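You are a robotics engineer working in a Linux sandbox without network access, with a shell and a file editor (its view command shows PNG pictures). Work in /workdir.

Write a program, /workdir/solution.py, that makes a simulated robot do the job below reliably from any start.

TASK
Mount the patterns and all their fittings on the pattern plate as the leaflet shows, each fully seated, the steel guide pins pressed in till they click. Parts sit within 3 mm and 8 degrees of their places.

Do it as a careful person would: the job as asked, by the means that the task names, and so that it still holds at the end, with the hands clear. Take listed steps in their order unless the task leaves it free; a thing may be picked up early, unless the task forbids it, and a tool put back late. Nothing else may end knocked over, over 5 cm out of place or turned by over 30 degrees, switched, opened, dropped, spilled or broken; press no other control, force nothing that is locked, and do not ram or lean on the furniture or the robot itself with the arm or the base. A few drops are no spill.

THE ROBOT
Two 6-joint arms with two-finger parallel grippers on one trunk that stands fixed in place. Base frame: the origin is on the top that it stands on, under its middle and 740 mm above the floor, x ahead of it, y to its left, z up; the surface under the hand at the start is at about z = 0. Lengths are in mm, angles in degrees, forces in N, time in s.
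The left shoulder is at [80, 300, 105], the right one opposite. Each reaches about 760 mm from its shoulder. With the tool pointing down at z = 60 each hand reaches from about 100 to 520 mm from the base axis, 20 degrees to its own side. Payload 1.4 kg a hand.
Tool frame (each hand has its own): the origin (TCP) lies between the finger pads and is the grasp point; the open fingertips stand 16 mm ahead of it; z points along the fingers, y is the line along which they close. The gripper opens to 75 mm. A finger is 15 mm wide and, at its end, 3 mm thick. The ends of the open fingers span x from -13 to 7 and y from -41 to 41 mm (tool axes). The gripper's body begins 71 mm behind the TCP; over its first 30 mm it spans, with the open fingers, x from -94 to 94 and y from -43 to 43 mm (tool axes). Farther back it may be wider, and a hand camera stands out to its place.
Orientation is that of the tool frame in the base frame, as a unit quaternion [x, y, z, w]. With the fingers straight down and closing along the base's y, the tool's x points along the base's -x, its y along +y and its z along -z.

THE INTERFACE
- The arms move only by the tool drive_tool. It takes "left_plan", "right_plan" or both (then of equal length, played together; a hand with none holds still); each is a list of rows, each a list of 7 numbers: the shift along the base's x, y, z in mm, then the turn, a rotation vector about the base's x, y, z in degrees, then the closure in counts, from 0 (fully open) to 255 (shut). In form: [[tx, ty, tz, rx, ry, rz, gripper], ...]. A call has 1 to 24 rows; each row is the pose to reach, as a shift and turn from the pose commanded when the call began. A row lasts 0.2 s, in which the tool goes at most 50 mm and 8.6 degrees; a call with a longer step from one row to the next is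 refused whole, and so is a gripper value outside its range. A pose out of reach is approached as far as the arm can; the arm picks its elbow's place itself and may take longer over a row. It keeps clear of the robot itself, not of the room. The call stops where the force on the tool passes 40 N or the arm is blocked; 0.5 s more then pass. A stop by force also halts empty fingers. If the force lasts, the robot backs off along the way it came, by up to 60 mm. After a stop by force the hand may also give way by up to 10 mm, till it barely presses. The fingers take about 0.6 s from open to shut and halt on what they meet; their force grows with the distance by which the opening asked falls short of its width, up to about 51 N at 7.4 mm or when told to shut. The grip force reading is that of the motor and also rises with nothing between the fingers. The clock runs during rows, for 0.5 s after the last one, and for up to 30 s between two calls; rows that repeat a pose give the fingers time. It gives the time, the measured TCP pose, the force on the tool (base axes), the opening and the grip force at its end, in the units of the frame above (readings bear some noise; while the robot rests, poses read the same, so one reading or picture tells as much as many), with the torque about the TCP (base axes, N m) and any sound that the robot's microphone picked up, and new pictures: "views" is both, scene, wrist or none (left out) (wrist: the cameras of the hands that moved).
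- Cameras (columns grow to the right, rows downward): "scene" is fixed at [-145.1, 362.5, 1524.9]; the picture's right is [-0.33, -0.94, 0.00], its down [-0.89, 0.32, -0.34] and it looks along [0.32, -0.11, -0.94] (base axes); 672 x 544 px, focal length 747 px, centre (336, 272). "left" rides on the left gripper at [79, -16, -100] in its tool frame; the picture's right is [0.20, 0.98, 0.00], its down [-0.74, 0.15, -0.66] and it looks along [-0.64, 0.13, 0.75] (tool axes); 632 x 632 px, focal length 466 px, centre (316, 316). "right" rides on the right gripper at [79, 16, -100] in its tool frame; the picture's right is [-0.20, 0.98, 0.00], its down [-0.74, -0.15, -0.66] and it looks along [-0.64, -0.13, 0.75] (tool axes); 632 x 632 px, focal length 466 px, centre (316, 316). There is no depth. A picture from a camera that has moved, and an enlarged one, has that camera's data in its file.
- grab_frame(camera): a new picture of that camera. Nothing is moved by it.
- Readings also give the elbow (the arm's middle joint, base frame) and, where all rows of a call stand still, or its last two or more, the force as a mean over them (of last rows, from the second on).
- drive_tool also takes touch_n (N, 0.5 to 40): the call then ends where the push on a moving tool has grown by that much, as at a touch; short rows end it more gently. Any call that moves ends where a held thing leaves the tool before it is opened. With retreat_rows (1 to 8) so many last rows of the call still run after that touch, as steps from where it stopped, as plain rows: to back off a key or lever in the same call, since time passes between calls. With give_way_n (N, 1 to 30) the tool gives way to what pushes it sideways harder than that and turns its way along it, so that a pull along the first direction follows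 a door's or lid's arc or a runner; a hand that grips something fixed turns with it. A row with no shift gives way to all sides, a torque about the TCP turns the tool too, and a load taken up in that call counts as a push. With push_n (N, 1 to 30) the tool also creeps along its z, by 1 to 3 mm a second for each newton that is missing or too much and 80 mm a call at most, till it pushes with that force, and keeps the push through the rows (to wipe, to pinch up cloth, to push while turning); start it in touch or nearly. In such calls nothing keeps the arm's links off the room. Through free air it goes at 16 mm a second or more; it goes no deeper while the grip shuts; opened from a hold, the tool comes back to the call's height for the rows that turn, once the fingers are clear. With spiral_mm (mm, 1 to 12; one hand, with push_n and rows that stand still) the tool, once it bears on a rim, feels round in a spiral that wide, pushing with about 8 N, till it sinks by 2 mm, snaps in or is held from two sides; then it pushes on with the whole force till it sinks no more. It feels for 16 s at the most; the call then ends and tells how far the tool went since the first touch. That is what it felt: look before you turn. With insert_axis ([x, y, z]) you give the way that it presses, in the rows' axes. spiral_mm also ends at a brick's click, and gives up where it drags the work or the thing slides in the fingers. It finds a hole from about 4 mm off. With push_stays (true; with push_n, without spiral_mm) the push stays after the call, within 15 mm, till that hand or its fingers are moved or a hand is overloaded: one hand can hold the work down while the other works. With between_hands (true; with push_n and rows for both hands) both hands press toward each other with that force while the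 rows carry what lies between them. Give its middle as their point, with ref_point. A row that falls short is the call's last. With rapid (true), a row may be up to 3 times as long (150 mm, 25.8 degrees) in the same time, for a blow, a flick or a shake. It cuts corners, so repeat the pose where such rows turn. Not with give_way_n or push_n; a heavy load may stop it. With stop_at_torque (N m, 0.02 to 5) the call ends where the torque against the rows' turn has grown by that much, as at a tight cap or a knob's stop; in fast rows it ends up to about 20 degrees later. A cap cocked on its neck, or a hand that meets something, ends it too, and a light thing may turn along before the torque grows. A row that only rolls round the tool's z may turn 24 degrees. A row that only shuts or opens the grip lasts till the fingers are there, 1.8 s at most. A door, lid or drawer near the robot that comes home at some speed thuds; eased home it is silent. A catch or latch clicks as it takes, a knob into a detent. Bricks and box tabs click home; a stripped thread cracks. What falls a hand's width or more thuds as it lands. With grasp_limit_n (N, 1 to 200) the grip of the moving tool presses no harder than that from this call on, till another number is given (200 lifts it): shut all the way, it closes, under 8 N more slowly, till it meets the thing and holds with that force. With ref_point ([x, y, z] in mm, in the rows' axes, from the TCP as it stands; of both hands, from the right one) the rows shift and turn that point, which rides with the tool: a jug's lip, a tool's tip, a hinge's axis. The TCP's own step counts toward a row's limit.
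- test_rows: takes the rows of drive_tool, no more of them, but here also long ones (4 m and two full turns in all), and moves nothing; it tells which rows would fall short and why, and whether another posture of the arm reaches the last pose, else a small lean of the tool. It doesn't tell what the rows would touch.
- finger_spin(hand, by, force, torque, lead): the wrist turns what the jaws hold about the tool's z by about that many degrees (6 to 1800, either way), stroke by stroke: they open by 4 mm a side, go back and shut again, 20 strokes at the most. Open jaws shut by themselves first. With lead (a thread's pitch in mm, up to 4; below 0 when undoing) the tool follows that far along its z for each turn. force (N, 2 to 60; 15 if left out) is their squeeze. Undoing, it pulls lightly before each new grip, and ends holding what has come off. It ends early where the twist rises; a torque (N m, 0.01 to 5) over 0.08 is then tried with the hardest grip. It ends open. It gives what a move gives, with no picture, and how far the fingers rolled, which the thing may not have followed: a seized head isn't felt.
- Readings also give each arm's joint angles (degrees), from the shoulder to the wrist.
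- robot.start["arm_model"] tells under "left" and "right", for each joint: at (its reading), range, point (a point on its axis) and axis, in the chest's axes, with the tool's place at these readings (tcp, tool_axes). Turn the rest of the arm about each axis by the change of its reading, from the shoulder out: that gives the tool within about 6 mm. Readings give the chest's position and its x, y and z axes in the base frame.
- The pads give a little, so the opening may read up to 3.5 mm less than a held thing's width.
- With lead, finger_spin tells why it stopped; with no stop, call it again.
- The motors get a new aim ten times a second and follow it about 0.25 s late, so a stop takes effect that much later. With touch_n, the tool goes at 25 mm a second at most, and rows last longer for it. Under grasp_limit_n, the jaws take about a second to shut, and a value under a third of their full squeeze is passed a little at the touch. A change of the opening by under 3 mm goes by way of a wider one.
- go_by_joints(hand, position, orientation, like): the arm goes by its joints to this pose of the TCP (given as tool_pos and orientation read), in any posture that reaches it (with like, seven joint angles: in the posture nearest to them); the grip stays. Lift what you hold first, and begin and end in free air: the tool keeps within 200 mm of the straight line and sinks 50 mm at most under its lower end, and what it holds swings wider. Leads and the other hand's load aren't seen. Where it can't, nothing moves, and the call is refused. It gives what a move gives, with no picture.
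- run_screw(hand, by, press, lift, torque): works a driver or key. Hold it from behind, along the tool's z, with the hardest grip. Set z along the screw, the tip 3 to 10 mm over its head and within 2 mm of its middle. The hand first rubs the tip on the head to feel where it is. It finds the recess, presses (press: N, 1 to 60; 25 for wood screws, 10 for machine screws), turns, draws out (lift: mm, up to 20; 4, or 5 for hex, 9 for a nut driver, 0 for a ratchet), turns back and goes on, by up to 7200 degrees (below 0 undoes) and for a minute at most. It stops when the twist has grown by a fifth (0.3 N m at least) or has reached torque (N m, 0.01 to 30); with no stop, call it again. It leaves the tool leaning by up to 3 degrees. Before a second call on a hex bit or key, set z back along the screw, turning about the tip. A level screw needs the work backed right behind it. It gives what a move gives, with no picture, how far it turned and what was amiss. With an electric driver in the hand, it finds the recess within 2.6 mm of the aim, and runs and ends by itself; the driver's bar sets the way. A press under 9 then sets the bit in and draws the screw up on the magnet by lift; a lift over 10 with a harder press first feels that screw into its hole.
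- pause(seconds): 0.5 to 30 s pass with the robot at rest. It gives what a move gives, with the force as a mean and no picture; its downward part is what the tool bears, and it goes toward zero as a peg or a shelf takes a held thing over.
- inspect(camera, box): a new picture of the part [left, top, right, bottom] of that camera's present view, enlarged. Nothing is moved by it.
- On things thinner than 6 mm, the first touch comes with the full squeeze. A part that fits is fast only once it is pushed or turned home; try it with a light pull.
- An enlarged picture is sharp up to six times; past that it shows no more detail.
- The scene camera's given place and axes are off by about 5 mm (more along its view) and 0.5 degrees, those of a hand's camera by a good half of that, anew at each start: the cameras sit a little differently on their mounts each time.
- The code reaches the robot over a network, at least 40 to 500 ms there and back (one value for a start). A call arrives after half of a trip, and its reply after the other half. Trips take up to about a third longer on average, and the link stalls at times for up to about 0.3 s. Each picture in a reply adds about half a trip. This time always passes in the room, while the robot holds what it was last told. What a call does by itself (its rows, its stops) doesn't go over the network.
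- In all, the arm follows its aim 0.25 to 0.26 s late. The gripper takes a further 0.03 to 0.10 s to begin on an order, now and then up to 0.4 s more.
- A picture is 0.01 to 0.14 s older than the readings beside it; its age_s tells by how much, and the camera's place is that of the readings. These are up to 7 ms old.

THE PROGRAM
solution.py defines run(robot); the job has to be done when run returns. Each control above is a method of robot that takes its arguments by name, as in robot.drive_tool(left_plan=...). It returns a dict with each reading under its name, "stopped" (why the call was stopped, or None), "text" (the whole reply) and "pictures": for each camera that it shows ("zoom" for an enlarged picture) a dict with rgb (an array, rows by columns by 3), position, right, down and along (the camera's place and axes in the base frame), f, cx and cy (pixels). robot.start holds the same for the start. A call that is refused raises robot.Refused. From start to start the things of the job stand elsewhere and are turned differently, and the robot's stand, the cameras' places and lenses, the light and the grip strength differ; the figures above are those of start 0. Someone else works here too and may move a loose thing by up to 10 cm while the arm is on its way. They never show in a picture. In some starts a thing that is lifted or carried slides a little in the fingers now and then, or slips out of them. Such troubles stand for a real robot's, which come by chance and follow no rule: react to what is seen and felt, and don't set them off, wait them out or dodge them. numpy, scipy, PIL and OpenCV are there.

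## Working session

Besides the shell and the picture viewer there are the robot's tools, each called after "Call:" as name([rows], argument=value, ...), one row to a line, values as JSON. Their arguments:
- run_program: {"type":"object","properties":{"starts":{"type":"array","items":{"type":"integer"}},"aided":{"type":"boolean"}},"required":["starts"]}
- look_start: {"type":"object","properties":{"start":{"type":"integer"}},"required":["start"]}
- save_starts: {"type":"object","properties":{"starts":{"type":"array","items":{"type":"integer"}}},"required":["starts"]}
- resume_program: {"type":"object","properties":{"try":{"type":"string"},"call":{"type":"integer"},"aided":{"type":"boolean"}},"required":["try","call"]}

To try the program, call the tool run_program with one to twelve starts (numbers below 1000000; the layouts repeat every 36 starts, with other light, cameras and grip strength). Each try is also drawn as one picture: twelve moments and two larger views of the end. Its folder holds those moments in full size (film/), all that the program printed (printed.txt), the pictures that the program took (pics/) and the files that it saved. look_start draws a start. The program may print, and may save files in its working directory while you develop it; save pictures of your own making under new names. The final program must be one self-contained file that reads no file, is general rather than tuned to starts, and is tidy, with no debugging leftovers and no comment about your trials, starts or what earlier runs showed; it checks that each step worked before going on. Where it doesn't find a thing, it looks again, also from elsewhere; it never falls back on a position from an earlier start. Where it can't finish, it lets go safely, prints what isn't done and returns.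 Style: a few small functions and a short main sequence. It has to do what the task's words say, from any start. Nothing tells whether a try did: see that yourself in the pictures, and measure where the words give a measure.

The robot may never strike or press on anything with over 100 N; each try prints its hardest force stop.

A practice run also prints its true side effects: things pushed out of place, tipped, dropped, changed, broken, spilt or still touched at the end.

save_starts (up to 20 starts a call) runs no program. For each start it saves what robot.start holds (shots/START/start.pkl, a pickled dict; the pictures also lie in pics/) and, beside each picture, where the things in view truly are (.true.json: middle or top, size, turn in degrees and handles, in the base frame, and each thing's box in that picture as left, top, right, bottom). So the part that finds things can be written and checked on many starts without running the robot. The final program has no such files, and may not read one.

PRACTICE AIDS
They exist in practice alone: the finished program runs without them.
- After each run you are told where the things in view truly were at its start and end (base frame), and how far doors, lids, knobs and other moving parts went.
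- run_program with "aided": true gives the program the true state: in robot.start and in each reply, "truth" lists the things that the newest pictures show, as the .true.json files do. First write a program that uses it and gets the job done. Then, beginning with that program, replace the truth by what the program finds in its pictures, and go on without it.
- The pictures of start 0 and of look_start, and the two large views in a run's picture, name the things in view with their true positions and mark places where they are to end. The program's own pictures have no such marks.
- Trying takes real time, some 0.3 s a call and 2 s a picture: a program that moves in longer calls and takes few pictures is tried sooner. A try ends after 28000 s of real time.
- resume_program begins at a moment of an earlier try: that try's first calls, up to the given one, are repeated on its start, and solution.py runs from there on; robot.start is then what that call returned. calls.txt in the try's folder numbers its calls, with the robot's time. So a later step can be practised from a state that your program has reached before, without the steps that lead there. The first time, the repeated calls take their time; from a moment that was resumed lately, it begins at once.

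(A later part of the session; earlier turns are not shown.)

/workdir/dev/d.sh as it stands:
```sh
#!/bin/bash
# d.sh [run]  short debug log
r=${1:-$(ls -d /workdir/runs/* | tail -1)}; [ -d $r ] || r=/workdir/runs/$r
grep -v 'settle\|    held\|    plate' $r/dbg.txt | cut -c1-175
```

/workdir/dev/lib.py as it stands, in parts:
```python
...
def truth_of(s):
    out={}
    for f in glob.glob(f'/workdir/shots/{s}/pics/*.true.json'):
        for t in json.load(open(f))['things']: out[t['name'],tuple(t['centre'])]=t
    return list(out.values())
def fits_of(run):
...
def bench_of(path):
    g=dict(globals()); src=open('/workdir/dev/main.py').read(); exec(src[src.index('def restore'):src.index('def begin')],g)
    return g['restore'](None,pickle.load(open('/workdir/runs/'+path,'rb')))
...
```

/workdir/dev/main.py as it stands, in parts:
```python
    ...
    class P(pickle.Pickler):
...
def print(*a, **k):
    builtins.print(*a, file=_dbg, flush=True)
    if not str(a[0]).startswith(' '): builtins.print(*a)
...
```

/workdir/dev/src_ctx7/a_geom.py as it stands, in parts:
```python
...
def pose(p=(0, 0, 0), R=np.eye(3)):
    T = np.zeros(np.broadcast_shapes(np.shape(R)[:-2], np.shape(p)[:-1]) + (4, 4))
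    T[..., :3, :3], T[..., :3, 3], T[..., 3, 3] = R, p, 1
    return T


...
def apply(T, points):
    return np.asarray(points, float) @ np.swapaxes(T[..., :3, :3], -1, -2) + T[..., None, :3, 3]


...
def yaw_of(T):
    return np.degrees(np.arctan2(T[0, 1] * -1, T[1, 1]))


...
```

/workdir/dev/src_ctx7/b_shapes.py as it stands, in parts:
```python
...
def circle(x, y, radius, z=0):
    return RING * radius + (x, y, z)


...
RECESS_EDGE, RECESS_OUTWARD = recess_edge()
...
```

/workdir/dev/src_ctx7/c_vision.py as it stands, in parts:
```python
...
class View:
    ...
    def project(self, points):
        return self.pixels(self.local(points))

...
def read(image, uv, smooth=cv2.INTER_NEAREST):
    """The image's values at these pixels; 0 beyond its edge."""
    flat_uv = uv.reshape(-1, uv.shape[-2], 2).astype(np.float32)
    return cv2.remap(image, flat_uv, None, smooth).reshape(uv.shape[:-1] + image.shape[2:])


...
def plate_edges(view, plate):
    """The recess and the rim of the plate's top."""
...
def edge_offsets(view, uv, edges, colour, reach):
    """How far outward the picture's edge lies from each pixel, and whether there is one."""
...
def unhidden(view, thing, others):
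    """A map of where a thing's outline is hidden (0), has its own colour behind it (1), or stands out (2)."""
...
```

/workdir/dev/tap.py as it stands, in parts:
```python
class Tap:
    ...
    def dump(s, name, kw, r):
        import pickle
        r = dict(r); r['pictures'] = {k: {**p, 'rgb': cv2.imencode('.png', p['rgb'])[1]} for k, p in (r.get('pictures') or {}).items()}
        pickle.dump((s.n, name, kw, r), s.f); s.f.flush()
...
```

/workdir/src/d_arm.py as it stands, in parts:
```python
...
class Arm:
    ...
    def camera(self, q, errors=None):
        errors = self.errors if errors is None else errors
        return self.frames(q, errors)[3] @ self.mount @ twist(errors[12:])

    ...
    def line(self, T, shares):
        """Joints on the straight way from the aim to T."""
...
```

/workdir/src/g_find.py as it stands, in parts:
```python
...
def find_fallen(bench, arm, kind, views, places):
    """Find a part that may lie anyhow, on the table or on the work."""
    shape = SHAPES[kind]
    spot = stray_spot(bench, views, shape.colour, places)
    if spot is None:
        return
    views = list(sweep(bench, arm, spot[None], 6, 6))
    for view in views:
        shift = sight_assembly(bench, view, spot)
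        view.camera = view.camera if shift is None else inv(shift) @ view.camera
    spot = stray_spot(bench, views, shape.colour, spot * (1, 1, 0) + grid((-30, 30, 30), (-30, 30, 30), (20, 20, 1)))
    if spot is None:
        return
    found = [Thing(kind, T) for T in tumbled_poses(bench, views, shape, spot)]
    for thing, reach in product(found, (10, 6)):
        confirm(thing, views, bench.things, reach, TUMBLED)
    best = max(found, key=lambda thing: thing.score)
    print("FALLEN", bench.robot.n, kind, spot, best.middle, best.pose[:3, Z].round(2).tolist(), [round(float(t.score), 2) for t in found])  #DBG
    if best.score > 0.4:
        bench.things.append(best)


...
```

```bash
cd /workdir && for s in 10 3; do echo "=== $s"; dev/d.sh 038_start$s; done
```

```text
=== 10
survey 98 29 Counter() [('wheel pattern', 0.68)]
special [('core print', array([150., 266.,  16.]))]
  flange pattern [119. 524.  17.] up 1.0 left c0.0 w38.0 tilt 0 pad [ 0.  0. 26.] final True [414. 300.] call 109 q [ 84.  -2. 127.  56.   0. -68.]
    take [-0.1  0.1  0.3  0.2  0.3 -0.2] 0.9 [-0.1  0.2  0.   0.   0.  -0.3]
    grip 36.9 38.0 [ 0.  -0.4 -0.   0.  -0.1 -0.2] [-0.2, 0.8, -0.1]
   peck 130 6 (0, 0) [ 0.2 -0.4  9.3] [-0.5  0.7  2.1] [-0.9  1.2  0.   0.2  0.2 -0. ] [-0.2, 0.3, 1.6]
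   check 136 flange pattern [ 0.1 -0.5  0.2  0.6 -0.2 -0.3] 0.7 99 1
  core print [150. 266.  16.] up 1.0 left c5.0 w22.0 tilt -20 pad [ 0.  0. 21.] final True [414. 300.] call 157 q [ -2.  -5. 139.  67.   7. -17.]
    take [-0.1 -0.1  1.4  0.1  0.2 -0.1] 0.92 [-0.5 -0.3 -0.   0.   0.   1.1]
    grip 20.5 22.0 [-0.1  0.5 -0.3  0.1  0.   0.3] [0.6, 1.1, -0.7]
   slid? 175 [ -5.9   2.6   3.8  -0.7 -17.4  -2.3] 29 12 42 5
    holder [ 0.2  0.1  0.1  0.  -0.  -0.2] 0.99 96
    holder [-0.1 -0.   0.1 -0.  -0.  -0.3] 0.99 77
   peck 181 11 (0, 0) [-0.3 -0.3 13.2] [ 0.7 -0.3  7.4] [ 0.3 -1.2  2.7  0.4 -0.2 -0.2] [-0.3, -0.9, 3.5]
   check 187 core print [-4.1 -3.  -0.7  0.3 -0.4 -0.1] -0.6 14 37
   check 189 core print [-0. -0. -0. -0.  0. -0.] -0.0 0 49
   check 191 core print [ 0.  0. -0. -0. -0.  0.] -0.0 0 54
   check 193 core print [ 0.  0. -0. -0.  0.  0.] -0.0 0 51
FAILURE 193 core print it does not sit in its seat
FALLEN 215 core print [366.2 319.8  19.3] [413.2 266.1  24.6] [0.25, 0.87, 0.42] [0.0, 0.0, 0.0, 0.0, 0.0, 0.0]
    new core print [367.3 213.3  31.2] 0.5 -0.1
  core print [367. 213.  31.] up -0.1 left c7.5 w22.0 tilt -50 pad [ 0.  0. 22.] final True [414. 300.] call 224 q [-33.  13. 114.  55. -42. -92.]
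    gone core print [367.3 213.3  31.2] 0.22
    new core print [355.5 207.8  31.2] 0.56 -0.1
FAILURE 227 core print it is not where it was
  core print [356. 208.  31.] up -0.1 left c47.1 w22.0 tilt -3 pad [ 0.  0. 20.] final False [300. 487.] call 229 q [-14.  24.  96.  65.   2. -14.]
    gone core print [355.5 207.8  31.2] 0.25
FAILURE 231 core print it is not where it was
A core print could not be mounted: it does not sit in its seat; it is not where it was.
DONE ['flange pattern']
=== 3
survey 99 35 Counter() [('sprue base', 0.63)]
special [('riser pin', array([ 295., -214.,   14.]))]
  runner bar [165. 595.  11.] up 1.0 left c0.8 w18.0 tilt -10 pad [ 6.  0. 13.] final True [287. 184.] call 101 q [ 80.  14. 113.  50.   7. -82.]
    take [ 0.1  0.5  2.6 -0.2 -0.3  0.6] 0.78 [-0.2  0.6  0.   0.   0.  -0.4]
    grip 17.2 18.0 [-0.1 -0.3 -0.  -0.1  0.2 -0.2] [-0.5, -0.6, 0.3]
   peck 123 6 (0, 0) [0.1 0.4 8.3] [0.  0.1 2.6] [-0.1  0.3  0.4 -0.1  0.2  0. ] [0.0, -0.5, 0.8]
   check 129 runner bar [-0.5  1.5  1.2 -1.1  1.   0.2] 2.6 137 12
   check 131 runner bar [-0.6  1.5  1.  -2.6  0.8  0.5] 4.2 104 6
   check 133 runner bar [-0.6  1.6  0.9 -2.5  0.6  0.3] 4.0 157 13
   check 135 runner bar [-0.8  1.4 -0.  -2.4  1.   0.4] 3.0 109 6
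FAILURE 135 runner bar it does not sit in its seat
    new runner bar [286.  187.8  31.5] 0.66 1.0
  runner bar [286. 188.  31.] up 1.0 left c2.0 w18.0 tilt 0 pad [ 6.  0. 12.] final True [287. 184.] call 144 q [-38.   4. 119.  53.  -1.  52.]
    take [ 1.6 -0.8 -1.8  0.3  0.2  0.6] 0.88 [0. 0. 0. 0. 0. 0.]
    grip 16.8 18.0 [ 0.9  0.   0.1 -0.   0.1 -0.2] [0.6, -0.7, -0.2]
   peck 165 6 (0, 0) [ 0.6 -0.4  9.3] [ 1.5 -1.4  7.5] [ 1.5 -1.5  5.6 -0.6 -0.7  0.3] [1.7, -1.3, 6.8]
   peck 172 6 (1.2, 0) [ 1.2 -0.4  9.4] [ 1.  -0.4  7.8] [ 1.5 -0.3  6.1 -0.5 -1.   0.2] [-0.2, 0.4, 4.4]
   peck 178 6 (-1.2, 0) [ 0.2 -0.1  8.7] [ 1.  -1.2  7.4] [ 1.2 -0.8  5.7 -0.2 -0.6  0.2] [0.0, -0.3, 6.1]
   peck 184 6 (0, 0) [-0.2  0.6  8.5] [0.2 1.  6.4] [ 1.2  0.1  3.4  0.3 -0.7  0.5] [-0.4, -0.6, 3.1]
   peck 191 6 (2.5, 0) [ 1.2 -0.7  9.2] [ 1.6 -1.5  8.1] [ 1.3 -2.3  6.2 -0.5 -0.7 -0.2] [0.9, -0.9, 6.7]
   peck 197 6 (-2.5, 0) [ 0.4 -0.4  8.5] [ 0.8 -0.2  6.1] [ 1.1 -0.7  4.9 -0.3 -0.7  0.1] [-0.5, -0.5, 5.2]
   peck 203 6 (0, 1.2) [-0.7 -0.1  8.3] [ 0.3 -0.8  6.7] [ 0.7 -1.5  6.1 -1.1 -0.4  0.3] [-1.0, -0.1, 3.7]
   peck 210 6 (0, -1.2) [ 0.7 -0.8  9.3] [ 1.3 -1.2  6.9] [ 1.5 -1.5  5.6 -0.6 -0.9  0.2] [0.6, 1.5, 4.4]
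   peck 216 6 (3.8, 0) [0.  0.5 8.5] [ 1.  -0.9  7.2] [ 0.6 -2.   6.3 -0.7 -0.6  0.1] [0.7, 0.3, 5.1]
   peck 222 6 (-3.8, 0) [0.3 0.5 8.2] [ 0.4 -0.7  4.6] [ 0.9 -0.1  3.3  0.2 -0.6  0.1] [-0.3, -0.4, 1.8]
FAILURE 223 runner bar it does not go into its seat
      down 0 [-1.4  1.2  5.2  0.4  0.6  0. ] [1.3, 0.5, 0.9]
  runner bar [183. 554.  12.] up 1.0 left c2.2 w18.0 tilt -20 pad [ 6.  0. 14.] final True [287. 184.] call 234 q [ 80.  13. 117.  52.  16. -70.]
    take [ 0.   0.   1.5 -0.  -0.1  0. ] 0.69 [-1.7  1.1  0.   0.   0.   0.2]
    grip 17.2 18.0 [-0.  -0.4  0.9 -0.  -0.2 -0.1] [0.4, -0.3, 0.8]
   peck 255 6 (0, 0) [ 0.2 -0.1  8.3] [ 0.5 -0.3  5.2] [ 0.3 -0.4  4.6 -0.4 -0.  -0.2] [-0.5, -0.1, 4.1]
   peck 261 6 (1.2, 0) [ 0.2 -0.3  9.2] [ 1.3 -1.4  4.8] [-0.2 -1.  -0.6 -0.6 -0.  -0.4] [1.3, 0.2, 0.5]
   check 267 runner bar [-0.2  1.5  0.   0.  -0.2  0.3] 0.1 133 6
  riser pin [ 295. -214.   14.] up -0.0 right c5.4 w28.0 tilt 55 pad [ 0.  0. 37.] final True [289. 131.] call 272 q [-15.  12. 132.  49. -34.  73.]
    take [ 0.  -0.   0.5 -0.   0.  -0. ] 0.91 [-1.3  1.1  0.  -0.  -0.   0. ]
    grip 26.9 28.0 [ 0.6 -0.5 -0.7 -0.1 -0.1  0. ] [-0.8, 0.0, -0.2]
    holder [-0.4  0.1  0.   0.  -0.   0.3] 0.33 6
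    holder [-0.4  0.1  0.   0.  -0.   0.3] 0.33 6
   peck 296 11 (0, 0) [ 0.5  0.1 13. ] [1.1 0.9 7.2] [ 0.7  0.4 -0.4  0.2  0.1 -0.2] [0.4, 0.4, 1.4]
   check 302 riser pin [-0.5  1.1  0.1 -0.3  0.2  0. ] 0.2 84 0
DONE ['runner bar', 'riser pin']
```

```bash
cd /workdir && for s in 8 13 20 12; do echo "=== $s"; dev/d.sh 038_start$s | head -60; done; cat dev/fits.py dev/pics.py
```

```text
=== 8
=== 13
survey 101 35 Counter() [('wheel pattern', 0.64)]
special [('gate block', array([ 138., -255.,    9.]))]
  gate block [ 138. -255.    9.] up 1.0 left c12.3 w26.0 tilt 40 pad [ 3. -0. 16.] final True [336. 297.] call 133 q [-75.  50.  61.  44.  31.  43.]
    take [0.3 0.6 1.2 0.  0.  0.2] 0.92 [-4.8 -6.   0.   0.   0.  -1.3]
FAILURE 141 gate block the hand can't reach there
  gate block [ 133. -261.    9.] up 1.0 right c37.0 w18.0 tilt -30 pad [ 0.  0. 19.] final False [159. -78.] call 166 q [  7.   3. 138.  69.  -8.  12.]
    gone gate block [ 133.1 -260.5    9. ] 0.18
    new gate block [ 138.5 -252.9    9. ] 0.8 1.0
FAILURE 176 gate block it is not where it was
  gate block [201. 116.   9.] up 1.0 left c0.2 w18.0 tilt 10 pad [ 0.  0. 13.] final True [336. 297.] call 183 q [-51.  -4. 132.  46.  -4. -23.]
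    take [ 0.1 -0.  -1.3 -0.1  0.1 -0.1] 1.0 [ 2.  -1.7 -0.   0.   0.   0.2]
    grip 17.2 18.0 [-0.7  0.6 -0.4 -0.1  0.1 -0.1] [0.9, -0.8, 0.7]
   peck 205 6 (0, 0) [ 0.1 -0.4  9.2] [0.  0.2 2.3] [ 0.5 -0.4  1.4 -0.1 -0.4 -0. ] [-0.9, -0.3, 2.1]
   check 211 gate block [-0.3 -0.2 -0.5  0.1  0.2 -0. ] -0.4 43 0
DONE ['gate block']
=== 20
survey 156 34 Counter({'riser pin': 1}) []
special [('bearing pattern', array([-31., 211.,  25.]))]
  bearing pattern [-31. 211.  25.] up 1.0 left c13.9 w30.0 tilt -30 pad [ 0.  0. 35.] final True [200. 199.] call 182 q [-141.    9.  124.   76.   -2.    4.]
    take [-0.1  0.   0.1 -0.1  0.1 -0. ] 0.73 [ 2.5  0.7  0.   0.   0.  -0.4]
    grip 29.4 30.0 [ 0.5  0.4  0.1  0.  -0.2 -0. ] [0.9, 0.7, -0.3]
   slid? 199 [ 6.  -1.1  2.3  0.4  2.  -0.8] 48 64 118 3
   peck 209 6 (0, 0) [-0.   0.6  9. ] [-0.1  1.2  3.1] [-0.6  1.   2.5  0.3 -0.1  0. ] [0.3, 0.7, 1.1]
   check 215 bearing pattern [-0.2 -0.1  0.9  0.3 -0.3  0. ] 1.2 98 3
DONE ['bearing pattern']
=== 12
survey 99 33 Counter() [('wheel pattern', 0.65), ('core print', 0.51)]
special [('riser pin', array([ 153., -319.,   31.])), ('core print', array([284., -29.,  31.]))]
  runner bar [168. 386.  11.] up 1.0 left c15.7 w34.0 tilt -10 pad [54.  0. 13.] final False [327. 303.] call 123 q [ 70.  -5. 135.  55.   6. -28.]
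    take [ 0.4  1.3  0.9  0.2  0.  -0.1] 0.68 [0. 0. 0. 0. 0. 0.]
    grip 32.9 34.0 [ 0.9 -0.  -0.2  0.1  0.  -0. ] [-0.1, -0.1, 0.7]
      down 0 [-0.8  0.7  2.7 -0.  -0.   0.3] [-4.3, -1.0, -0.2]
  runner bar [327. 303.  12.] up 1.0 left c4.8 w18.0 tilt 30 pad [ 6.  0. 15.] final True [ 342. -166.] call 149 q [ -0. -14. 143.  18.  -1.  -9.]
    take [-0.3  2.2  1.9  0.1 -0.  -1. ] 0.93 [0. 0. 0. 0. 0. 0.]
    grip 17.3 18.0 [-0.1  0.5  0.8 -0.1 -0.1 -0.1] [0.1, 0.6, 1.1]
   peck 170 6 (0, 0) [-1.  -1.3  8. ] [-1.5  0.   3.6] [-1.5  0.6  1.3  0.3  0.3 -0.2] [0.5, -1.4, 2.2]
   check 176 runner bar [ 0.1  0.9 -0.  -0.3 -0.1 -0.6] 0.3 114 1
  flange pattern [160. -49.  17.] up 1.0 left c0.3 w38.0 tilt 0 pad [ 0.  0. 26.] final True [401.   7.] call 184 q [-73.  30.  84.  61.   4. -12.]
    take [-0.  -0.1  0.5  0.1 -0.   0.1] 0.95 [ 0.7  0.8  0.   0.   0.  -0. ]
    grip 36.6 38.0 [-0.2 -1.   0.6 -0.   0.  -0.2] [0.7, -1.3, 0.2]
   peck 206 6 (0, 0) [-0.5  0.1  9.8] [-0.7  0.5  4. ] [-0.1  0.4 -0.   0.1 -0.1 -0.2] [-2.3, 2.0, 0.4]
   check 212 flange pattern [ 0.3 -0.4 -0.2  0.7 -0.   0.2] 0.5 79 2
  core print [284. -29.  31.] up -0.1 right c46.7 w22.0 tilt -3 pad [ 0.  0. 20.] final False [189.  24.] call 215 q [43. 28. 88. 64. -2. 44.]
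    gone core print [283.7 -28.8  31.2] 0.33
FAILURE 218 core print it is not where it was
FALLEN 258 core print [ 325. -144.   18.] [ 343.2 -152.2   15.7] [0.36, 0.93, -0.03] [0.0, 0.0, 0.0, 0.0, 0.0, 0.0]
    new core print [ 107.2 -195.4   15.5] 0.89 1.0
  core print [ 107. -195.   16.] up 1.0 right c3.0 w22.0 tilt -20 pad [ 0.  0. 21.] final True [401.   7.] call 308 q [ 55.  -1. 134.  65.  -3.   8.]
    take [-0.1 -0.   1.2 -0.1  0.   0.2] 0.97 [-0.6 -2.   0.   0.   0.   0.3]
    grip 20.7 22.0 [ 0.3 -0.  -0.5 -0.1  0.1  0.1] [1.3, 0.6, -0.1]
    holder [-0.  -0.   0.1  0.  -0.   0.1] 0.92 84
    holder [ 0.2 -0.4  0.1 -0.  -0.   0.1] 0.97 108
   peck 332 11 (0, 0) [-1.4 -0.5 11.7] [ 1.2 -0.  10.2] [-0.5 -0.5 -1.2 -0.7  0.1  0.2] [-0.5, -1.5, 2.7]
   check 338 core print [ 0.  -0.1  0.3  0.   0.3 -0. ] 0.3 48 0
  riser pin [ 153. -319.   31.] up 1.0 right c5.2 w28.0 tilt -20 pad [ 0.  0. 36.] final True [ 343. -220.] call 364 q [-30.  -7. 137.  69.  -5.  14.]
    take [-0.   0.   1.  -0.1  0.4  0.2] 1.0 [-2.2  0.6  0.   0.   0.   1.1]
    grip 27.1 28.0 [-0.5  0.5 -0.1  0.1 -0.1 -0.2] [0.8, 0.0, -1.1]
    holder [-0.2  0.8 -0.  -0.   0.  -0.4] 0.99 80
    holder [-0.2  0.   0.  -0.  -0.  -0.4] 0.97 68
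   peck 389 11 (0, 0) [ 0.3  0.9 14.2] [0.3 0.9 6.5] [-0.2 -1.1 -0.1 -0.3  0.  -0.2] [1.1, 0.2, 1.3]
   check 395 riser pin [-0.9  0.8  0.1 -0.4 -0.  -0. ] 0.2 55 0
DONE ['runner bar', 'flange pattern', 'core print', 'riser pin']
exec(open('/workdir/dev/lib.py').read())
# fits.py RUN "[calls]" [scale] [zoom]
ns=eval(sys.argv[2]); sc=float(sys.argv[3]) if len(sys.argv)>3 else .75; zoom=int(sys.argv[4]) if len(sys.argv)>4 else None
ims=[overlay(d,s=2 if sc>1 else 1,zoom=zoom) for d in fits_of(sys.argv[1]) if d['n'] in ns]
sc=sc/2 if sc>1 else sc
sheet(ims,max(1,min(len(ims),int(1500//(ims[0].shape[1]*sc)))),scale=sc)
exec(open('/workdir/dev/lib.py').read())
run=sys.argv[1]; ns=eval(sys.argv[2]); sc=float(sys.argv[3]) if len(sys.argv)>3 else .5
crop=eval(sys.argv[4]) if len(sys.argv)>4 else (0,0,672,544)
ims=[]
for n,name,kw,rep in load(run):
    if n in ns:
        for k,p in rep['pictures'].items():
            im=(255*(pic(p)['rgb']/255)**.75).astype(np.uint8)[crop[1]:crop[3],crop[0]:crop[2]]
            im=cv2.resize(im,None,fx=sc,fy=sc,interpolation=cv2.INTER_AREA); cv2.putText(im,f'{n} {k}',(3,14),0,.5,(0,255,255),1); ims.append(im)
sheet(ims,max(1,min(len(ims),1500//ims[0].shape[1])))
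```

```bash
cd /workdir && sed -n '/core print \[150/,/FAILURE 193/p' runs/038_start10/dbg.txt | cut -c1-160; python3 dev/fits.py 038_start10 "list(range(168,188))" 1.5 110
```

```text
  core print [150. 266.  16.] up 1.0 left c5.0 w22.0 tilt -20 pad [ 0.  0. 21.] final True [414. 300.] call 157 q [ -2.  -5. 139.  67.   7. -17.]
    take [-0.1 -0.1  1.4  0.1  0.2 -0.1] 0.92 [-0.5 -0.3 -0.   0.   0.   1.1]
      settle [-1.   0.3 -2.9  0.7 -0.2  0. ]
      settle [ 0.1 -0.4  0.3 -0.1 -0.  -0.2]
    grip 20.5 22.0 [-0.1  0.5 -0.3  0.1  0.   0.3] [0.6, 1.1, -0.7]
    held [-0.1  1.1 -0.  -0.3 -0.8 -0.2] 40 2
    held [-1.6  1.4  1.9 -0.4  1.5 -0.2] 29 12
   slid? 175 [ -5.9   2.6   3.8  -0.7 -17.4  -2.3] 29 12 42 5
    plate [ 0.1 -0.1  0.8 -0.2 -0.3 -0. ] 0.86 227 [0.1 0.1 0.3 0.2 0.2 0.1]
    holder [ 0.2  0.1  0.1  0.  -0.  -0.2] 0.99 96
      settle [-0.9 -0.4  0.7 -0.  -0.  -0. ]
    held [-0.2 -0.   0.4 -0.3 -0.5 -0.5] 45 2
    plate [ 0.  -0.1  0.6 -0.1  0.2 -0.1] 0.89 184 [0.1 0.1 0.2 0.2 0.2 0.1]
    holder [-0.1 -0.   0.1 -0.  -0.  -0.3] 0.99 77
      settle [0.3 0.3 0.3 0.2 0.  0. ]
   peck 181 11 (0, 0) [-0.3 -0.3 13.2] [ 0.7 -0.3  7.4] [ 0.3 -1.2  2.7  0.4 -0.2 -0.2] [-0.3, -0.9, 3.5]
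    plate [-0.9 -0.4  0.5  0.1 -0.1 -0.2] 0.93 240 [0.1 0.2 0.3 0.2 0.2 0.1]
   check 187 core print [-4.1 -3.  -0.7  0.3 -0.4 -0.1] -0.6 14 37
    plate [ 0.2  0.2 -0.1 -0.2 -0.1 -0.1] 0.84 245 [0.2 0.1 0.3 0.1 0.2 0.1]
   check 189 core print [-0. -0. -0. -0.  0. -0.] -0.0 0 49
    plate [ 0.9  1.3  0.7 -0.   0.2  0.1] 0.97 181 [0.1 0.1 0.2 0.1 0.2 0.1]
   check 191 core print [ 0.  0. -0. -0. -0.  0.] -0.0 0 54
    plate [ 0.8 -1.   0.2 -0.1  0.1 -0.1] 0.89 181 [0.1 0.1 0.2 0.1 0.2 0.1]
   check 193 core print [ 0.  0. -0. -0.  0.  0.] -0.0 0 51
FAILURE 193 core print it does not sit in its seat
```

View /workdir/v/a.png

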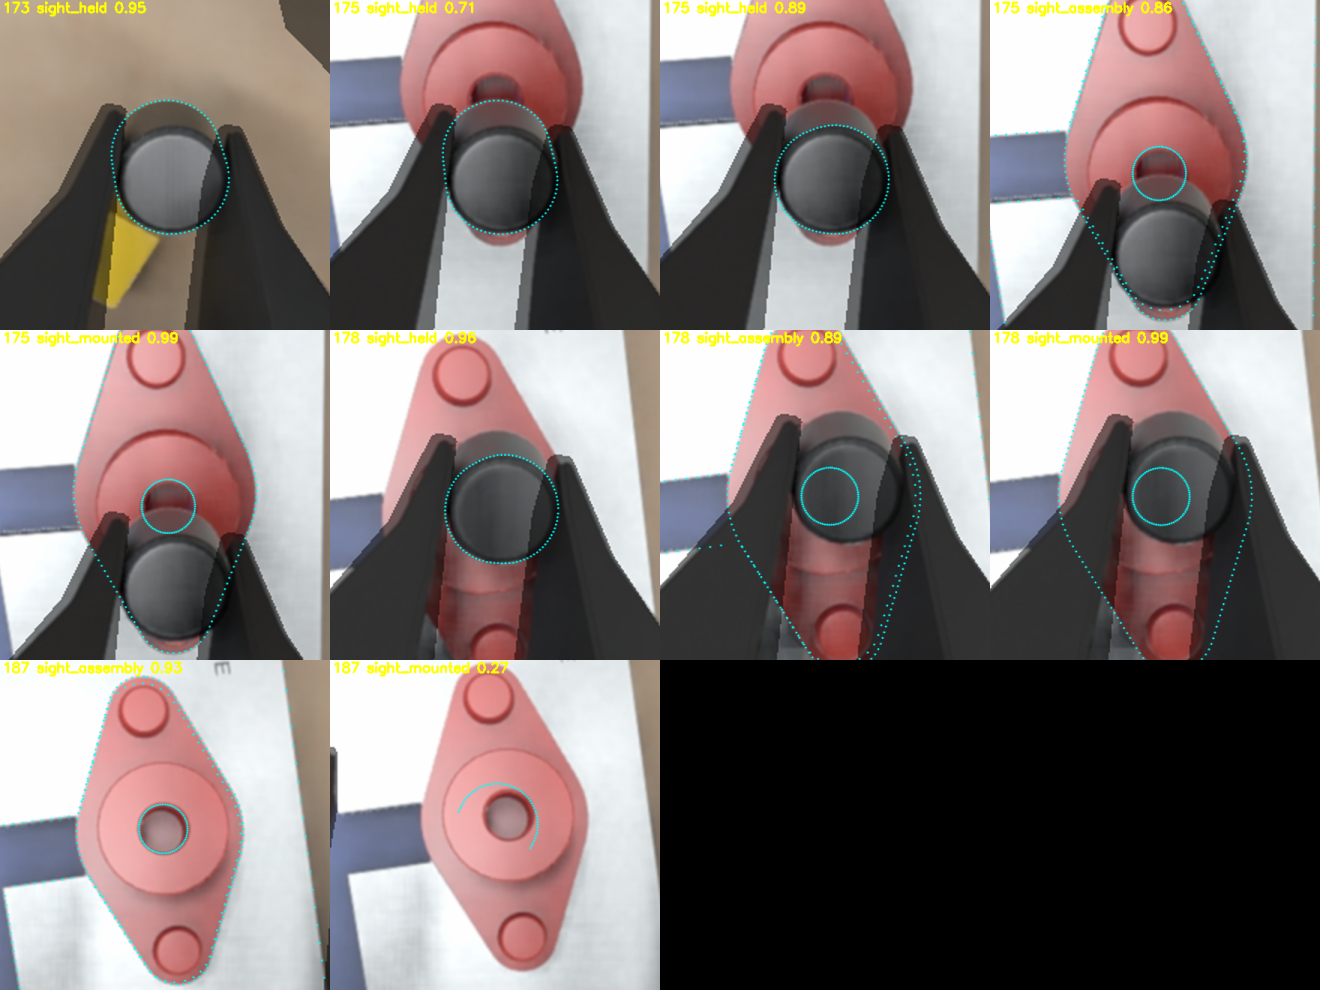

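```bash
cd /workdir && for f in runs/03[0-9]_*/dbg.txt; do awk -v f=$(basename $(dirname $f)) '/^  [a-z]/{k=$1" "$2; for(i=1;i<=NF;i++) if($i=="tilt") t=$(i+1)} /slid\?/{print f, k, "tilt", t, $0}' $f; done | cut -c1-150
```

```text
032_start10 runner bar tilt -20    slid? 113 [-2.   0.6  0.4  0.8 -1.1  0.4] 91 30 94 27
032_start10 flange pattern tilt 0    slid? 358 [ 0.5  0.6 12.8 -0.4  1.5  2.2] 92 41 140 1
032_start2 core print tilt -10    slid? 558 [-4.1 -0.1  4.5 -0.6 10.6  0.1] 27 10 26 1
032_start4 guide pin tilt 45    slid? 828 [-3.5 -1.8  0.6  0.1  3.1  0.3] 55 33 85 0
037_start20 riser pin tilt 20    slid? 354 [ 3.9 -1.7 13.7  0.5  7.5 -0.5] 17 33 65 2
038_start10 core print tilt -20    slid? 175 [ -5.9   2.6   3.8  -0.7 -17.4  -2.3] 29 12 42 5
038_start20 bearing pattern tilt -30    slid? 199 [ 6.  -1.1  2.3  0.4  2.  -0.8] 48 64 118 3
```

```bash
cd /workdir && for f in runs/03[0-9]_*/dbg.txt; do awk -v f=$(basename $(dirname $f)) '/^  runner bar/{split($0,a,"final "); tgt=a[2]} /peck/&&k{p=$0} /^  [a-z]/{k=($1=="runner")} /check [0-9]* runner/&&k{print f, substr(tgt,1,18), $0}' $f; done | cut -c1-150; python3 - <<'E'
exec(open('/workdir/dev/lib.py').read())
for r in ['030_start0','032_start1','032_start2','032_start3','032_start4','032_start5','032_start6','032_start7','032_start10','038_start3','038_start12']:
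    f=sorted(glob.glob(f'/workdir/runs/{r}/snap_*.pkl'))[0]
    b=bench_of(f[len('/workdir/runs/'):]); print(r,b.plate.pose[:2,3],yaw_of(b.plate.pose).round(1))
E
```

```text
032_start1 True [ 342. -172.]    check 238 runner bar [-0.2  0.8 -0.1 -0.1  0.6  0.5] 0.2 126 2
032_start1 True [340.  17.] c    check 284 runner bar [-0.4 -0.8  0.1  0.1 -0.1 -0.4] 0.2 120 1
032_start10 True [353. 128.] c    check 165 runner bar [-0.3  1.1  1.2 -1.4  1.   0.5] 3.0 153 1
032_start10 True [353. 128.] c    check 167 runner bar [-0.2  0.8  1.4 -2.2 -1.4 -0. ] 4.2 111 5
032_start10 True [353. 128.] c    check 169 runner bar [-0.4  0.9  0.  -2.5  0.3  0.6] 3.1 135 23
032_start10 True [353. 128.] c    check 171 runner bar [ 0.3  0.5  0.1 -0.9 -1.6  0.1] 1.5 99 8
032_start10 True [353. 317.] c    check 234 runner bar [-0.3 -0.1 -0.4 -0.8  0.6 -0.4] 0.7 132 5
032_start2 True [348.  26.] c    check 131 runner bar [-0.1 -0.1 -0.1 -0.7 -0.7 -0.2] 0.9 126 3
032_start2 True [347. 215.] c    check 160 runner bar [-0.5 -1.   0.2  0.1 -0.1 -0.3] 0.3 119 1
032_start3 True [286. 183.] c    check 129 runner bar [-0.5  1.  -0.3  1.   0.  -0.6] 0.9 134 1
032_start3 True [280. 372.] c    check 160 runner bar [-0.  -0.8 -0.8 -0.4 -0.8 -0.4] -0.2 107 4
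032_start4 True [343. 127.] c    check 133 runner bar [ 0.   0.6 -0.2  0.6  0.4 -0.4] 0.6 118 0
032_start4 True [343. 316.] c    check 175 runner bar [ 0.2 -0.5  0.9 -0.9 -0.5 -0. ] 2.1 47 1
032_start5 True [347.  77.] c    check 173 runner bar [ 0.2  0.  -0.2 -0.6 -0.8 -0.3] 0.7 123 3
032_start5 True [348. 266.] c    check 202 runner bar [-0.3 -0.5  0.2  0.2  0.1 -0.2] 0.5 117 1
032_start7 True [366. 219.] c    check 182 runner bar [-0.6  0.5 -0.3  0.6  0.4 -0.5] 0.5 119 3
032_start7 True [370. 408.] c    check 245 runner bar [-0.8 -1.3  1.9  1.3 -0.6  0.2] 3.5 130 9
032_start7 True [370. 408.] c    check 247 runner bar [-0.  -1.5 -0.2  2.1 -0.7  0.3] 2.5 102 5
032_start7 True [370. 408.] c    check 249 runner bar [-0.1 -1.6  0.3  2.2 -0.2  0.2] 3.0 107 18
032_start7 True [370. 408.] c    check 251 runner bar [-0.1 -1.5 -0.2  0.5 -1.4  0.2] 0.8 99 1
037_start20 True [256.  27.] c    check 173 runner bar [ 2.9 -0.1  1.1 -0.6  0.8 -0.8] 1.9 95 31
038_start12 True [ 342. -166.]    check 176 runner bar [ 0.1  0.9 -0.  -0.3 -0.1 -0.6] 0.3 114 1
038_start3 True [287. 184.] c    check 129 runner bar [-0.5  1.5  1.2 -1.1  1.   0.2] 2.6 137 12
038_start3 True [287. 184.] c    check 131 runner bar [-0.6  1.5  1.  -2.6  0.8  0.5] 4.2 104 6
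038_start3 True [287. 184.] c    check 133 runner bar [-0.6  1.6  0.9 -2.5  0.6  0.3] 4.0 157 13
038_start3 True [287. 184.] c    check 135 runner bar [-0.8  1.4 -0.  -2.4  1.   0.4] 3.0 109 6
038_start3 True [287. 184.] c    check 267 runner bar [-0.2  1.5  0.   0.  -0.2  0.3] 0.1 133 6Traceback (most recent call last):
  File "<stdin>", line 3, in <module>
IndexError: list index out of range
```

```bash
cd /workdir && python3 dev/fits.py 038_start3 "[117,120,129,131]" 0.7; sed -n '/runner bar \[165/,/FAILURE 135/p' runs/038_start3/dbg.txt | cut -c1-160
```

```text
  runner bar [165. 595.  11.] up 1.0 left c0.8 w18.0 tilt -10 pad [ 6.  0. 13.] final True [287. 184.] call 101 q [ 80.  14. 113.  50.   7. -82.]
    take [ 0.1  0.5  2.6 -0.2 -0.3  0.6] 0.78 [-0.2  0.6  0.   0.   0.  -0.4]
      settle [ 0.7 -0.2  1.2 -0.1 -0.1 -0.1]
      settle [ 0.2  0.1  0.1  0.  -0.1  0.1]
    grip 17.2 18.0 [-0.1 -0.3 -0.  -0.1  0.2 -0.2] [-0.5, -0.6, 0.3]
    held [0.7 1.3 3.2 2.  0.  0.5] 131 5
    held [ 0.   0.7  5.2 -1.1 -1.6 -0.1] 126 14
    plate [ 1.6 -0.7  0.5 -0.1  0.1 -0. ] 0.99 179 [0.1 0.1 0.1 0.1 0.1 0. ]
      settle [ 1.7 -1.3  1.9 -0.2 -0.3 -0.1]
    held [-0.   0.7  5.1 -1.2 -1.7 -0.1] 126 13
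    plate [ 2.3 -0.3  0.5 -0.2 -0.   0.1] 0.99 181 [0.1 0.1 0.1 0.1 0.1 0. ]
      settle [-1.4  0.8 -0.4 -0.1  0.   0.3]
      settle [-0.1 -0.4  0.2  0.   0.2 -0. ]
   peck 123 6 (0, 0) [0.1 0.4 8.3] [0.  0.1 2.6] [-0.1  0.3  0.4 -0.1  0.2  0. ] [0.0, -0.5, 0.8]
    plate [ 2.1  0.2  0.6 -0.   0.1  0.2] 0.86 219 [0.1 0.1 0.1 0.1 0.1 0. ]
   check 129 runner bar [-0.5  1.5  1.2 -1.1  1.   0.2] 2.6 137 12
    plate [ 0.9  1.  -0.2 -0.1  0.1  0.1] 0.98 240 [0.1 0.1 0.2 0.1 0.2 0. ]
   check 131 runner bar [-0.6  1.5  1.  -2.6  0.8  0.5] 4.2 104 6
    plate [ 1.4  1.   0.4 -0.1 -0.3  0.1] 0.88 349 [0.1 0.1 0.2 0.1 0.2 0. ]
   check 133 runner bar [-0.6  1.6  0.9 -2.5  0.6  0.3] 4.0 157 13
    plate [ 1.3  1.5 -0.3 -0.1  0.1  0.2] 0.81 201 [0.1 0.1 0.2 0.1 0.2 0. ]
   check 135 runner bar [-0.8  1.4 -0.  -2.4  1.   0.4] 3.0 109 6
FAILURE 135 runner bar it does not sit in its seat
```

View /workdir/v/a.png

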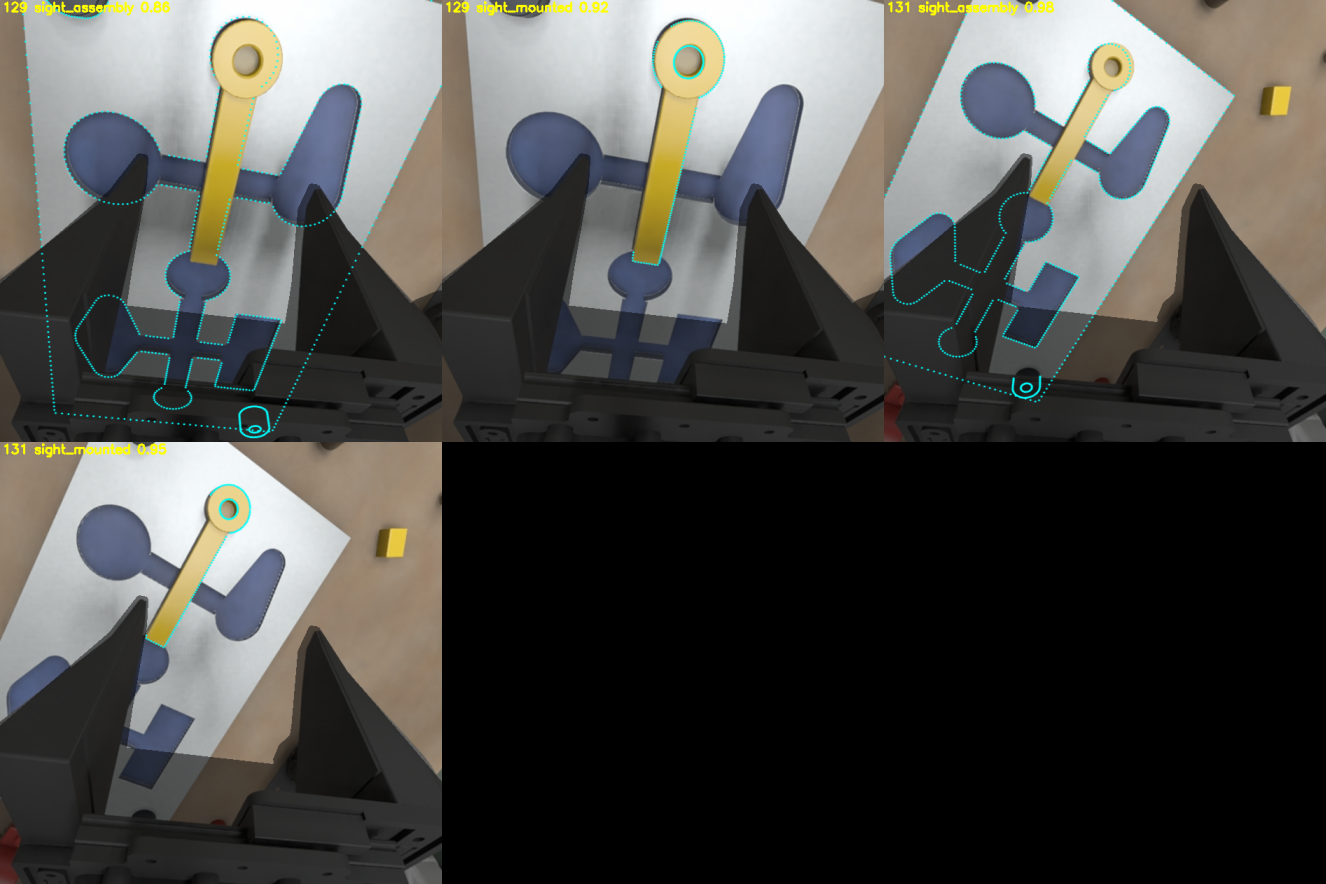

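```bash
cd /workdir && ls runs/032_start10 | grep -v snap_ ; python3 - <<'E'
exec(open('/workdir/dev/lib.py').read())
seen=set()
for t in truth_of(0):
    if t['name'] not in seen: seen.add(t['name']); print({k:v for k,v in t.items() if k not in('box',)})
E
```

```text
calls.txt
dbg.txt
film.png
fits.pkl
printed.txt
solution.py
{'name': 'flange pattern', 'centre': [271.0, 380.0, 17.0], 'size': [96.0, 52.0, 34.0], 'yaw': 100.0, 'tilt': 0, 'foot_top_z': [0.0, 34.0]}
{'name': 'wheel pattern', 'centre': [398.0, 654.0, 16.0], 'size': [56.0, 56.0, 31.0], 'yaw': 43.0, 'tilt': 0, 'foot_top_z': [0.0, 31.0]}
{'name': 'bearing pattern', 'centre': [381.0, 383.0, 25.0], 'size': [92.0, 36.0, 50.0], 'yaw': 74.0, 'tilt': 0, 'foot_top_z': [0.0, 50.0]}
{'name': 'lever pattern', 'centre': [616.0, 411.0, 16.0], 'size': [89.0, 44.0, 31.0], 'yaw': 152.0, 'tilt': 0, 'foot_top_z': [0.0, 31.0]}
{'name': 'sprue base', 'centre': [509.0, 19.0, 13.0], 'size': [46.0, 46.0, 25.0], 'yaw': 135.0, 'tilt': 0, 'foot_top_z': [0.0, 25.0]}
{'name': 'runner bar', 'centre': [224.0, 547.0, 12.0], 'size': [141.0, 34.0, 23.0], 'yaw': 110.0, 'tilt': 0, 'foot_top_z': [0.0, 23.0]}
{'name': 'gate block', 'centre': [289.0, -127.0, 9.0], 'size': [18.0, 26.0, 18.0], 'yaw': -97.0, 'tilt': 0, 'foot_top_z': [0.0, 18.0]}
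{'name': 'core print', 'centre': [366.0, -368.0, 16.0], 'size': [23.0, 23.0, 31.0], 'yaw': -62.0, 'tilt': 0, 'foot_top_z': [0.0, 31.0]}
{'name': 'riser pin', 'centre': [568.0, -170.0, 31.0], 'size': [30.0, 30.0, 62.0], 'yaw': -110.0, 'tilt': 0, 'foot_top_z': [0.0, 62.0]}
```

```bash
cd /workdir && cat > dev/resid.py <<'E'
exec(open('/workdir/dev/lib.py').read())
# mean residual (mm, outward) of recess edge points over many views
acc=[[] for _ in RECESS_EDGE]
for run in ['032_start1','032_start2','032_start3','032_start4','032_start5','032_start7','032_start10','038_start3','038_start12','038_start6','038_start22','038_start13']:
    k=0
    for d in fits_of(run):
        if d['who']!='sight_assembly' or len(d['things'])>5 or d['share']<.8: continue
        v=d['view']; P=replace(d['things'][0],pose=d['move']@d['things'][0].pose)
        e=plate_edges(v,P); n=len(RECESS_EDGE); pts=apply(P.pose,e.points); uv=v.project(pts)
        vis=read(unhidden(v,d['things'][0],d['others']),uv)==2
        off,found=edge_offsets(v,uv,e,'blue',4)
        step=((v.project(apply(P.pose,RECESS_EDGE+RECESS_OUTWARD))-uv[:n])*e.outward[:n]).sum(1)
        sight=pts[:n]-v.camera[:3,3]; sight/=norm(sight,axis=1,keepdims=True)
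        far=(sight*(RECESS_OUTWARD@P.pose[:3,:3].T)).sum(1)
        for i in np.flatnonzero(vis[:n]&found[:n]&(abs(step)>1.2)): acc[i].append((off[i]/step[i],far[i]))
pickle.dump(acc,open('/tmp/acc.pkl','wb'))
im=np.full((900,1500,3),255,np.uint8)
for p,o,a in zip(RECESS_EDGE,RECESS_OUTWARD,acc):
    c=np.array([750+4*p[0],450-4*p[1]]); cv2.circle(im,tuple(c.astype(int)),1,(0,0,0),-1)
    a=np.array(a).reshape(-1,2)
    for sel,col in ((a[:,1]<-.1,(0,0,255)),(a[:,1]>.1,(255,0,0))):
        if sel.sum()>2:
            m=np.median(a[sel,0]); cv2.line(im,tuple(c.astype(int)),tuple((c+30*m*o[:2]*(1,-1)).astype(int)),col,2 if col[2] else 1)
cv2.line(im,(20,20),(50,20),(0,0,0),3); cv2.imwrite('/workdir/v/a.png',im)
E
time python3 dev/resid.py
```

```text
Traceback (most recent call last):
  File "/workdir/dev/resid.py", line 6, in <module>
    for d in fits_of(run):
             ~~~~~~~^^^^^
  File "<string>", line 49, in fits_of
  File "<string>", line 20, in load
FileNotFoundError: [Errno 2] No such file or directory: '/workdir/runs/032_start1/log.pkl'

real	0m0.432s
user	0m0.535s
sys	0m0.068s
```

View /workdir/v/a.png

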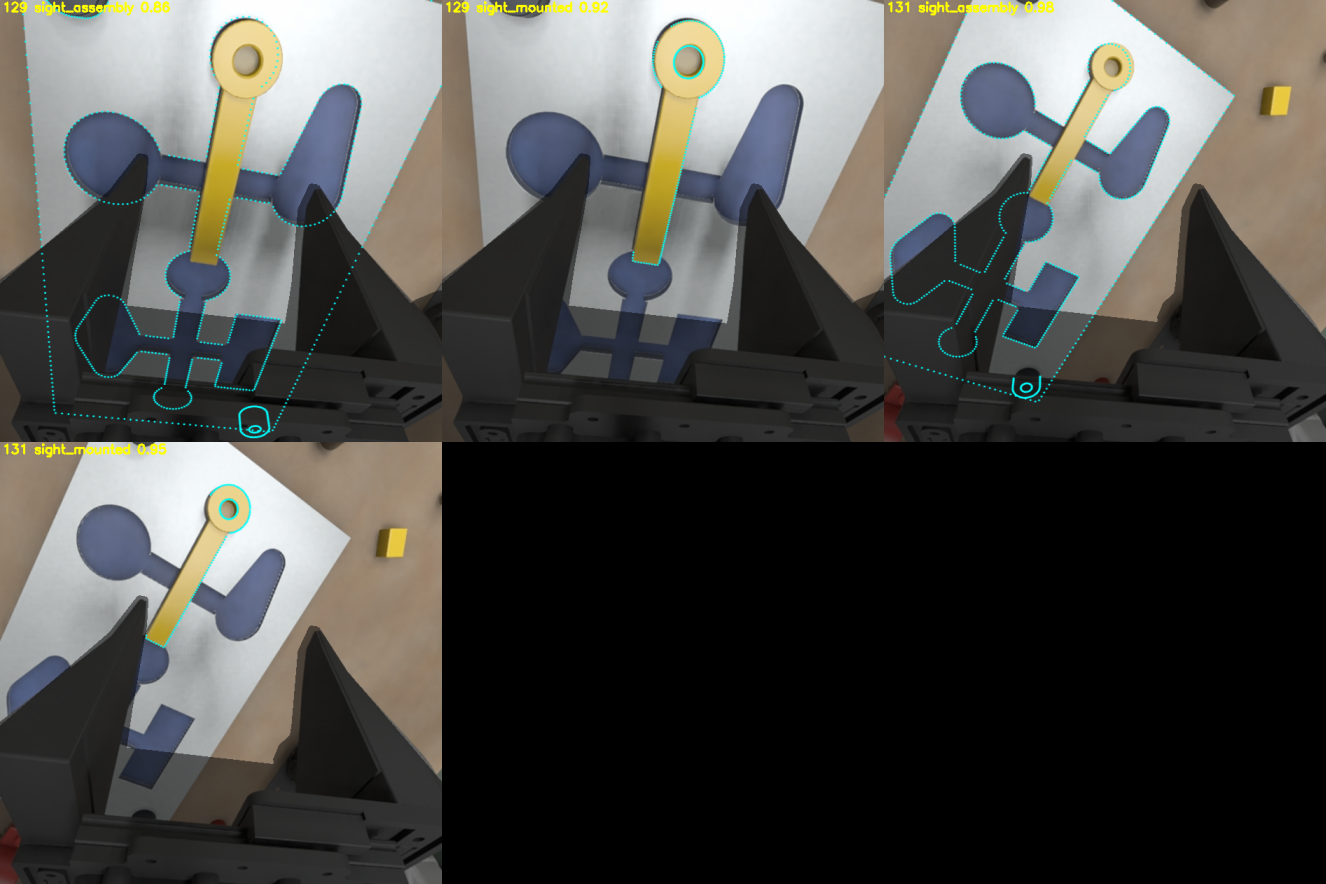

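```bash
cd /workdir && ls -la runs/*/log.pkl | awk '{print $5/1e6, $9}' | tr '\n' ';'; df -h /workdir | tail -1; sed -i "s#^for run in .*#for run in [p.split('/')[-2] for p in sorted(glob.glob('/workdir/runs/03*/log.pkl')) if os.path.exists(p.replace('log','fits'))]:#" dev/resid.py && time python3 dev/resid.py
```

```text
6.58664 runs/009_start7/log.pkl;0.014483 runs/011_start0/log.pkl;0.014483 runs/011_start3/log.pkl;0.014483 runs/011_start7/log.pkl;13.9921 runs/012_start0/log.pkl;24.3399 runs/012_start10/log.pkl;10.7296 runs/012_start21/log.pkl;3.96746 runs/012_start22/log.pkl;13.9776 runs/012_start3/log.pkl;17.909 runs/012_start4/log.pkl;11.6494 runs/012_start6/log.pkl;22.6803 runs/012_start7/log.pkl;22.1565 runs/013_start0/log.pkl;22.8091 runs/013_start10/log.pkl;22.1217 runs/013_start21/log.pkl;23.3334 runs/013_start22/log.pkl;22.3126 runs/013_start3/log.pkl;22.8689 runs/013_start4/log.pkl;9.06624 runs/013_start6/log.pkl;24.4798 runs/014_start0/log.pkl;1.20853 runs/015_start0/log.pkl;12.512 runs/016_start0/log.pkl;0.689026 runs/017_start0/log.pkl;0.437967 runs/018_start0/log.pkl;0.680036 runs/019_start0/log.pkl;5.65176 runs/020_start0/log.pkl;17.6796 runs/021_start0/log.pkl;0.856975 runs/023_start0/log.pkl;27.6874 runs/025_start0/log.pkl;34.1649 runs/026_start0/log.pkl;5.28078 runs/027_start0/log.pkl;29.5258 runs/028_start0/log.pkl;21.4881 runs/031_start0/log.pkl;32.4957 runs/032_start6/log.pkl;40.3353 runs/032_start7/log.pkl;3.84346 runs/034_start7/log.pkl;28.6349 runs/037_start10/log.pkl;25.2558 runs/037_start13/log.pkl;36.0142 runs/037_start20/log.pkl;13.1931 runs/037_start22/log.pkl;30.8226 runs/037_start6/log.pkl;30.861 runs/037_start8/log.pkl;37.8217 runs/038_start10/log.pkl;50.1891 runs/038_start12/log.pkl;27.0419 runs/038_start13/log.pkl;34.6896 runs/038_start20/log.pkl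;29.838 runs/038_start22/log.pkl;40.9664 runs/038_start3/log.pkl;59.0732 runs/038_start6/log.pkl;27.6307 runs/038_start8/log.pkl;/dev/vda        252G  3.1G   79G   4% /
real	0m9.451s
user	0m8.950s
sys	0m0.548s
```

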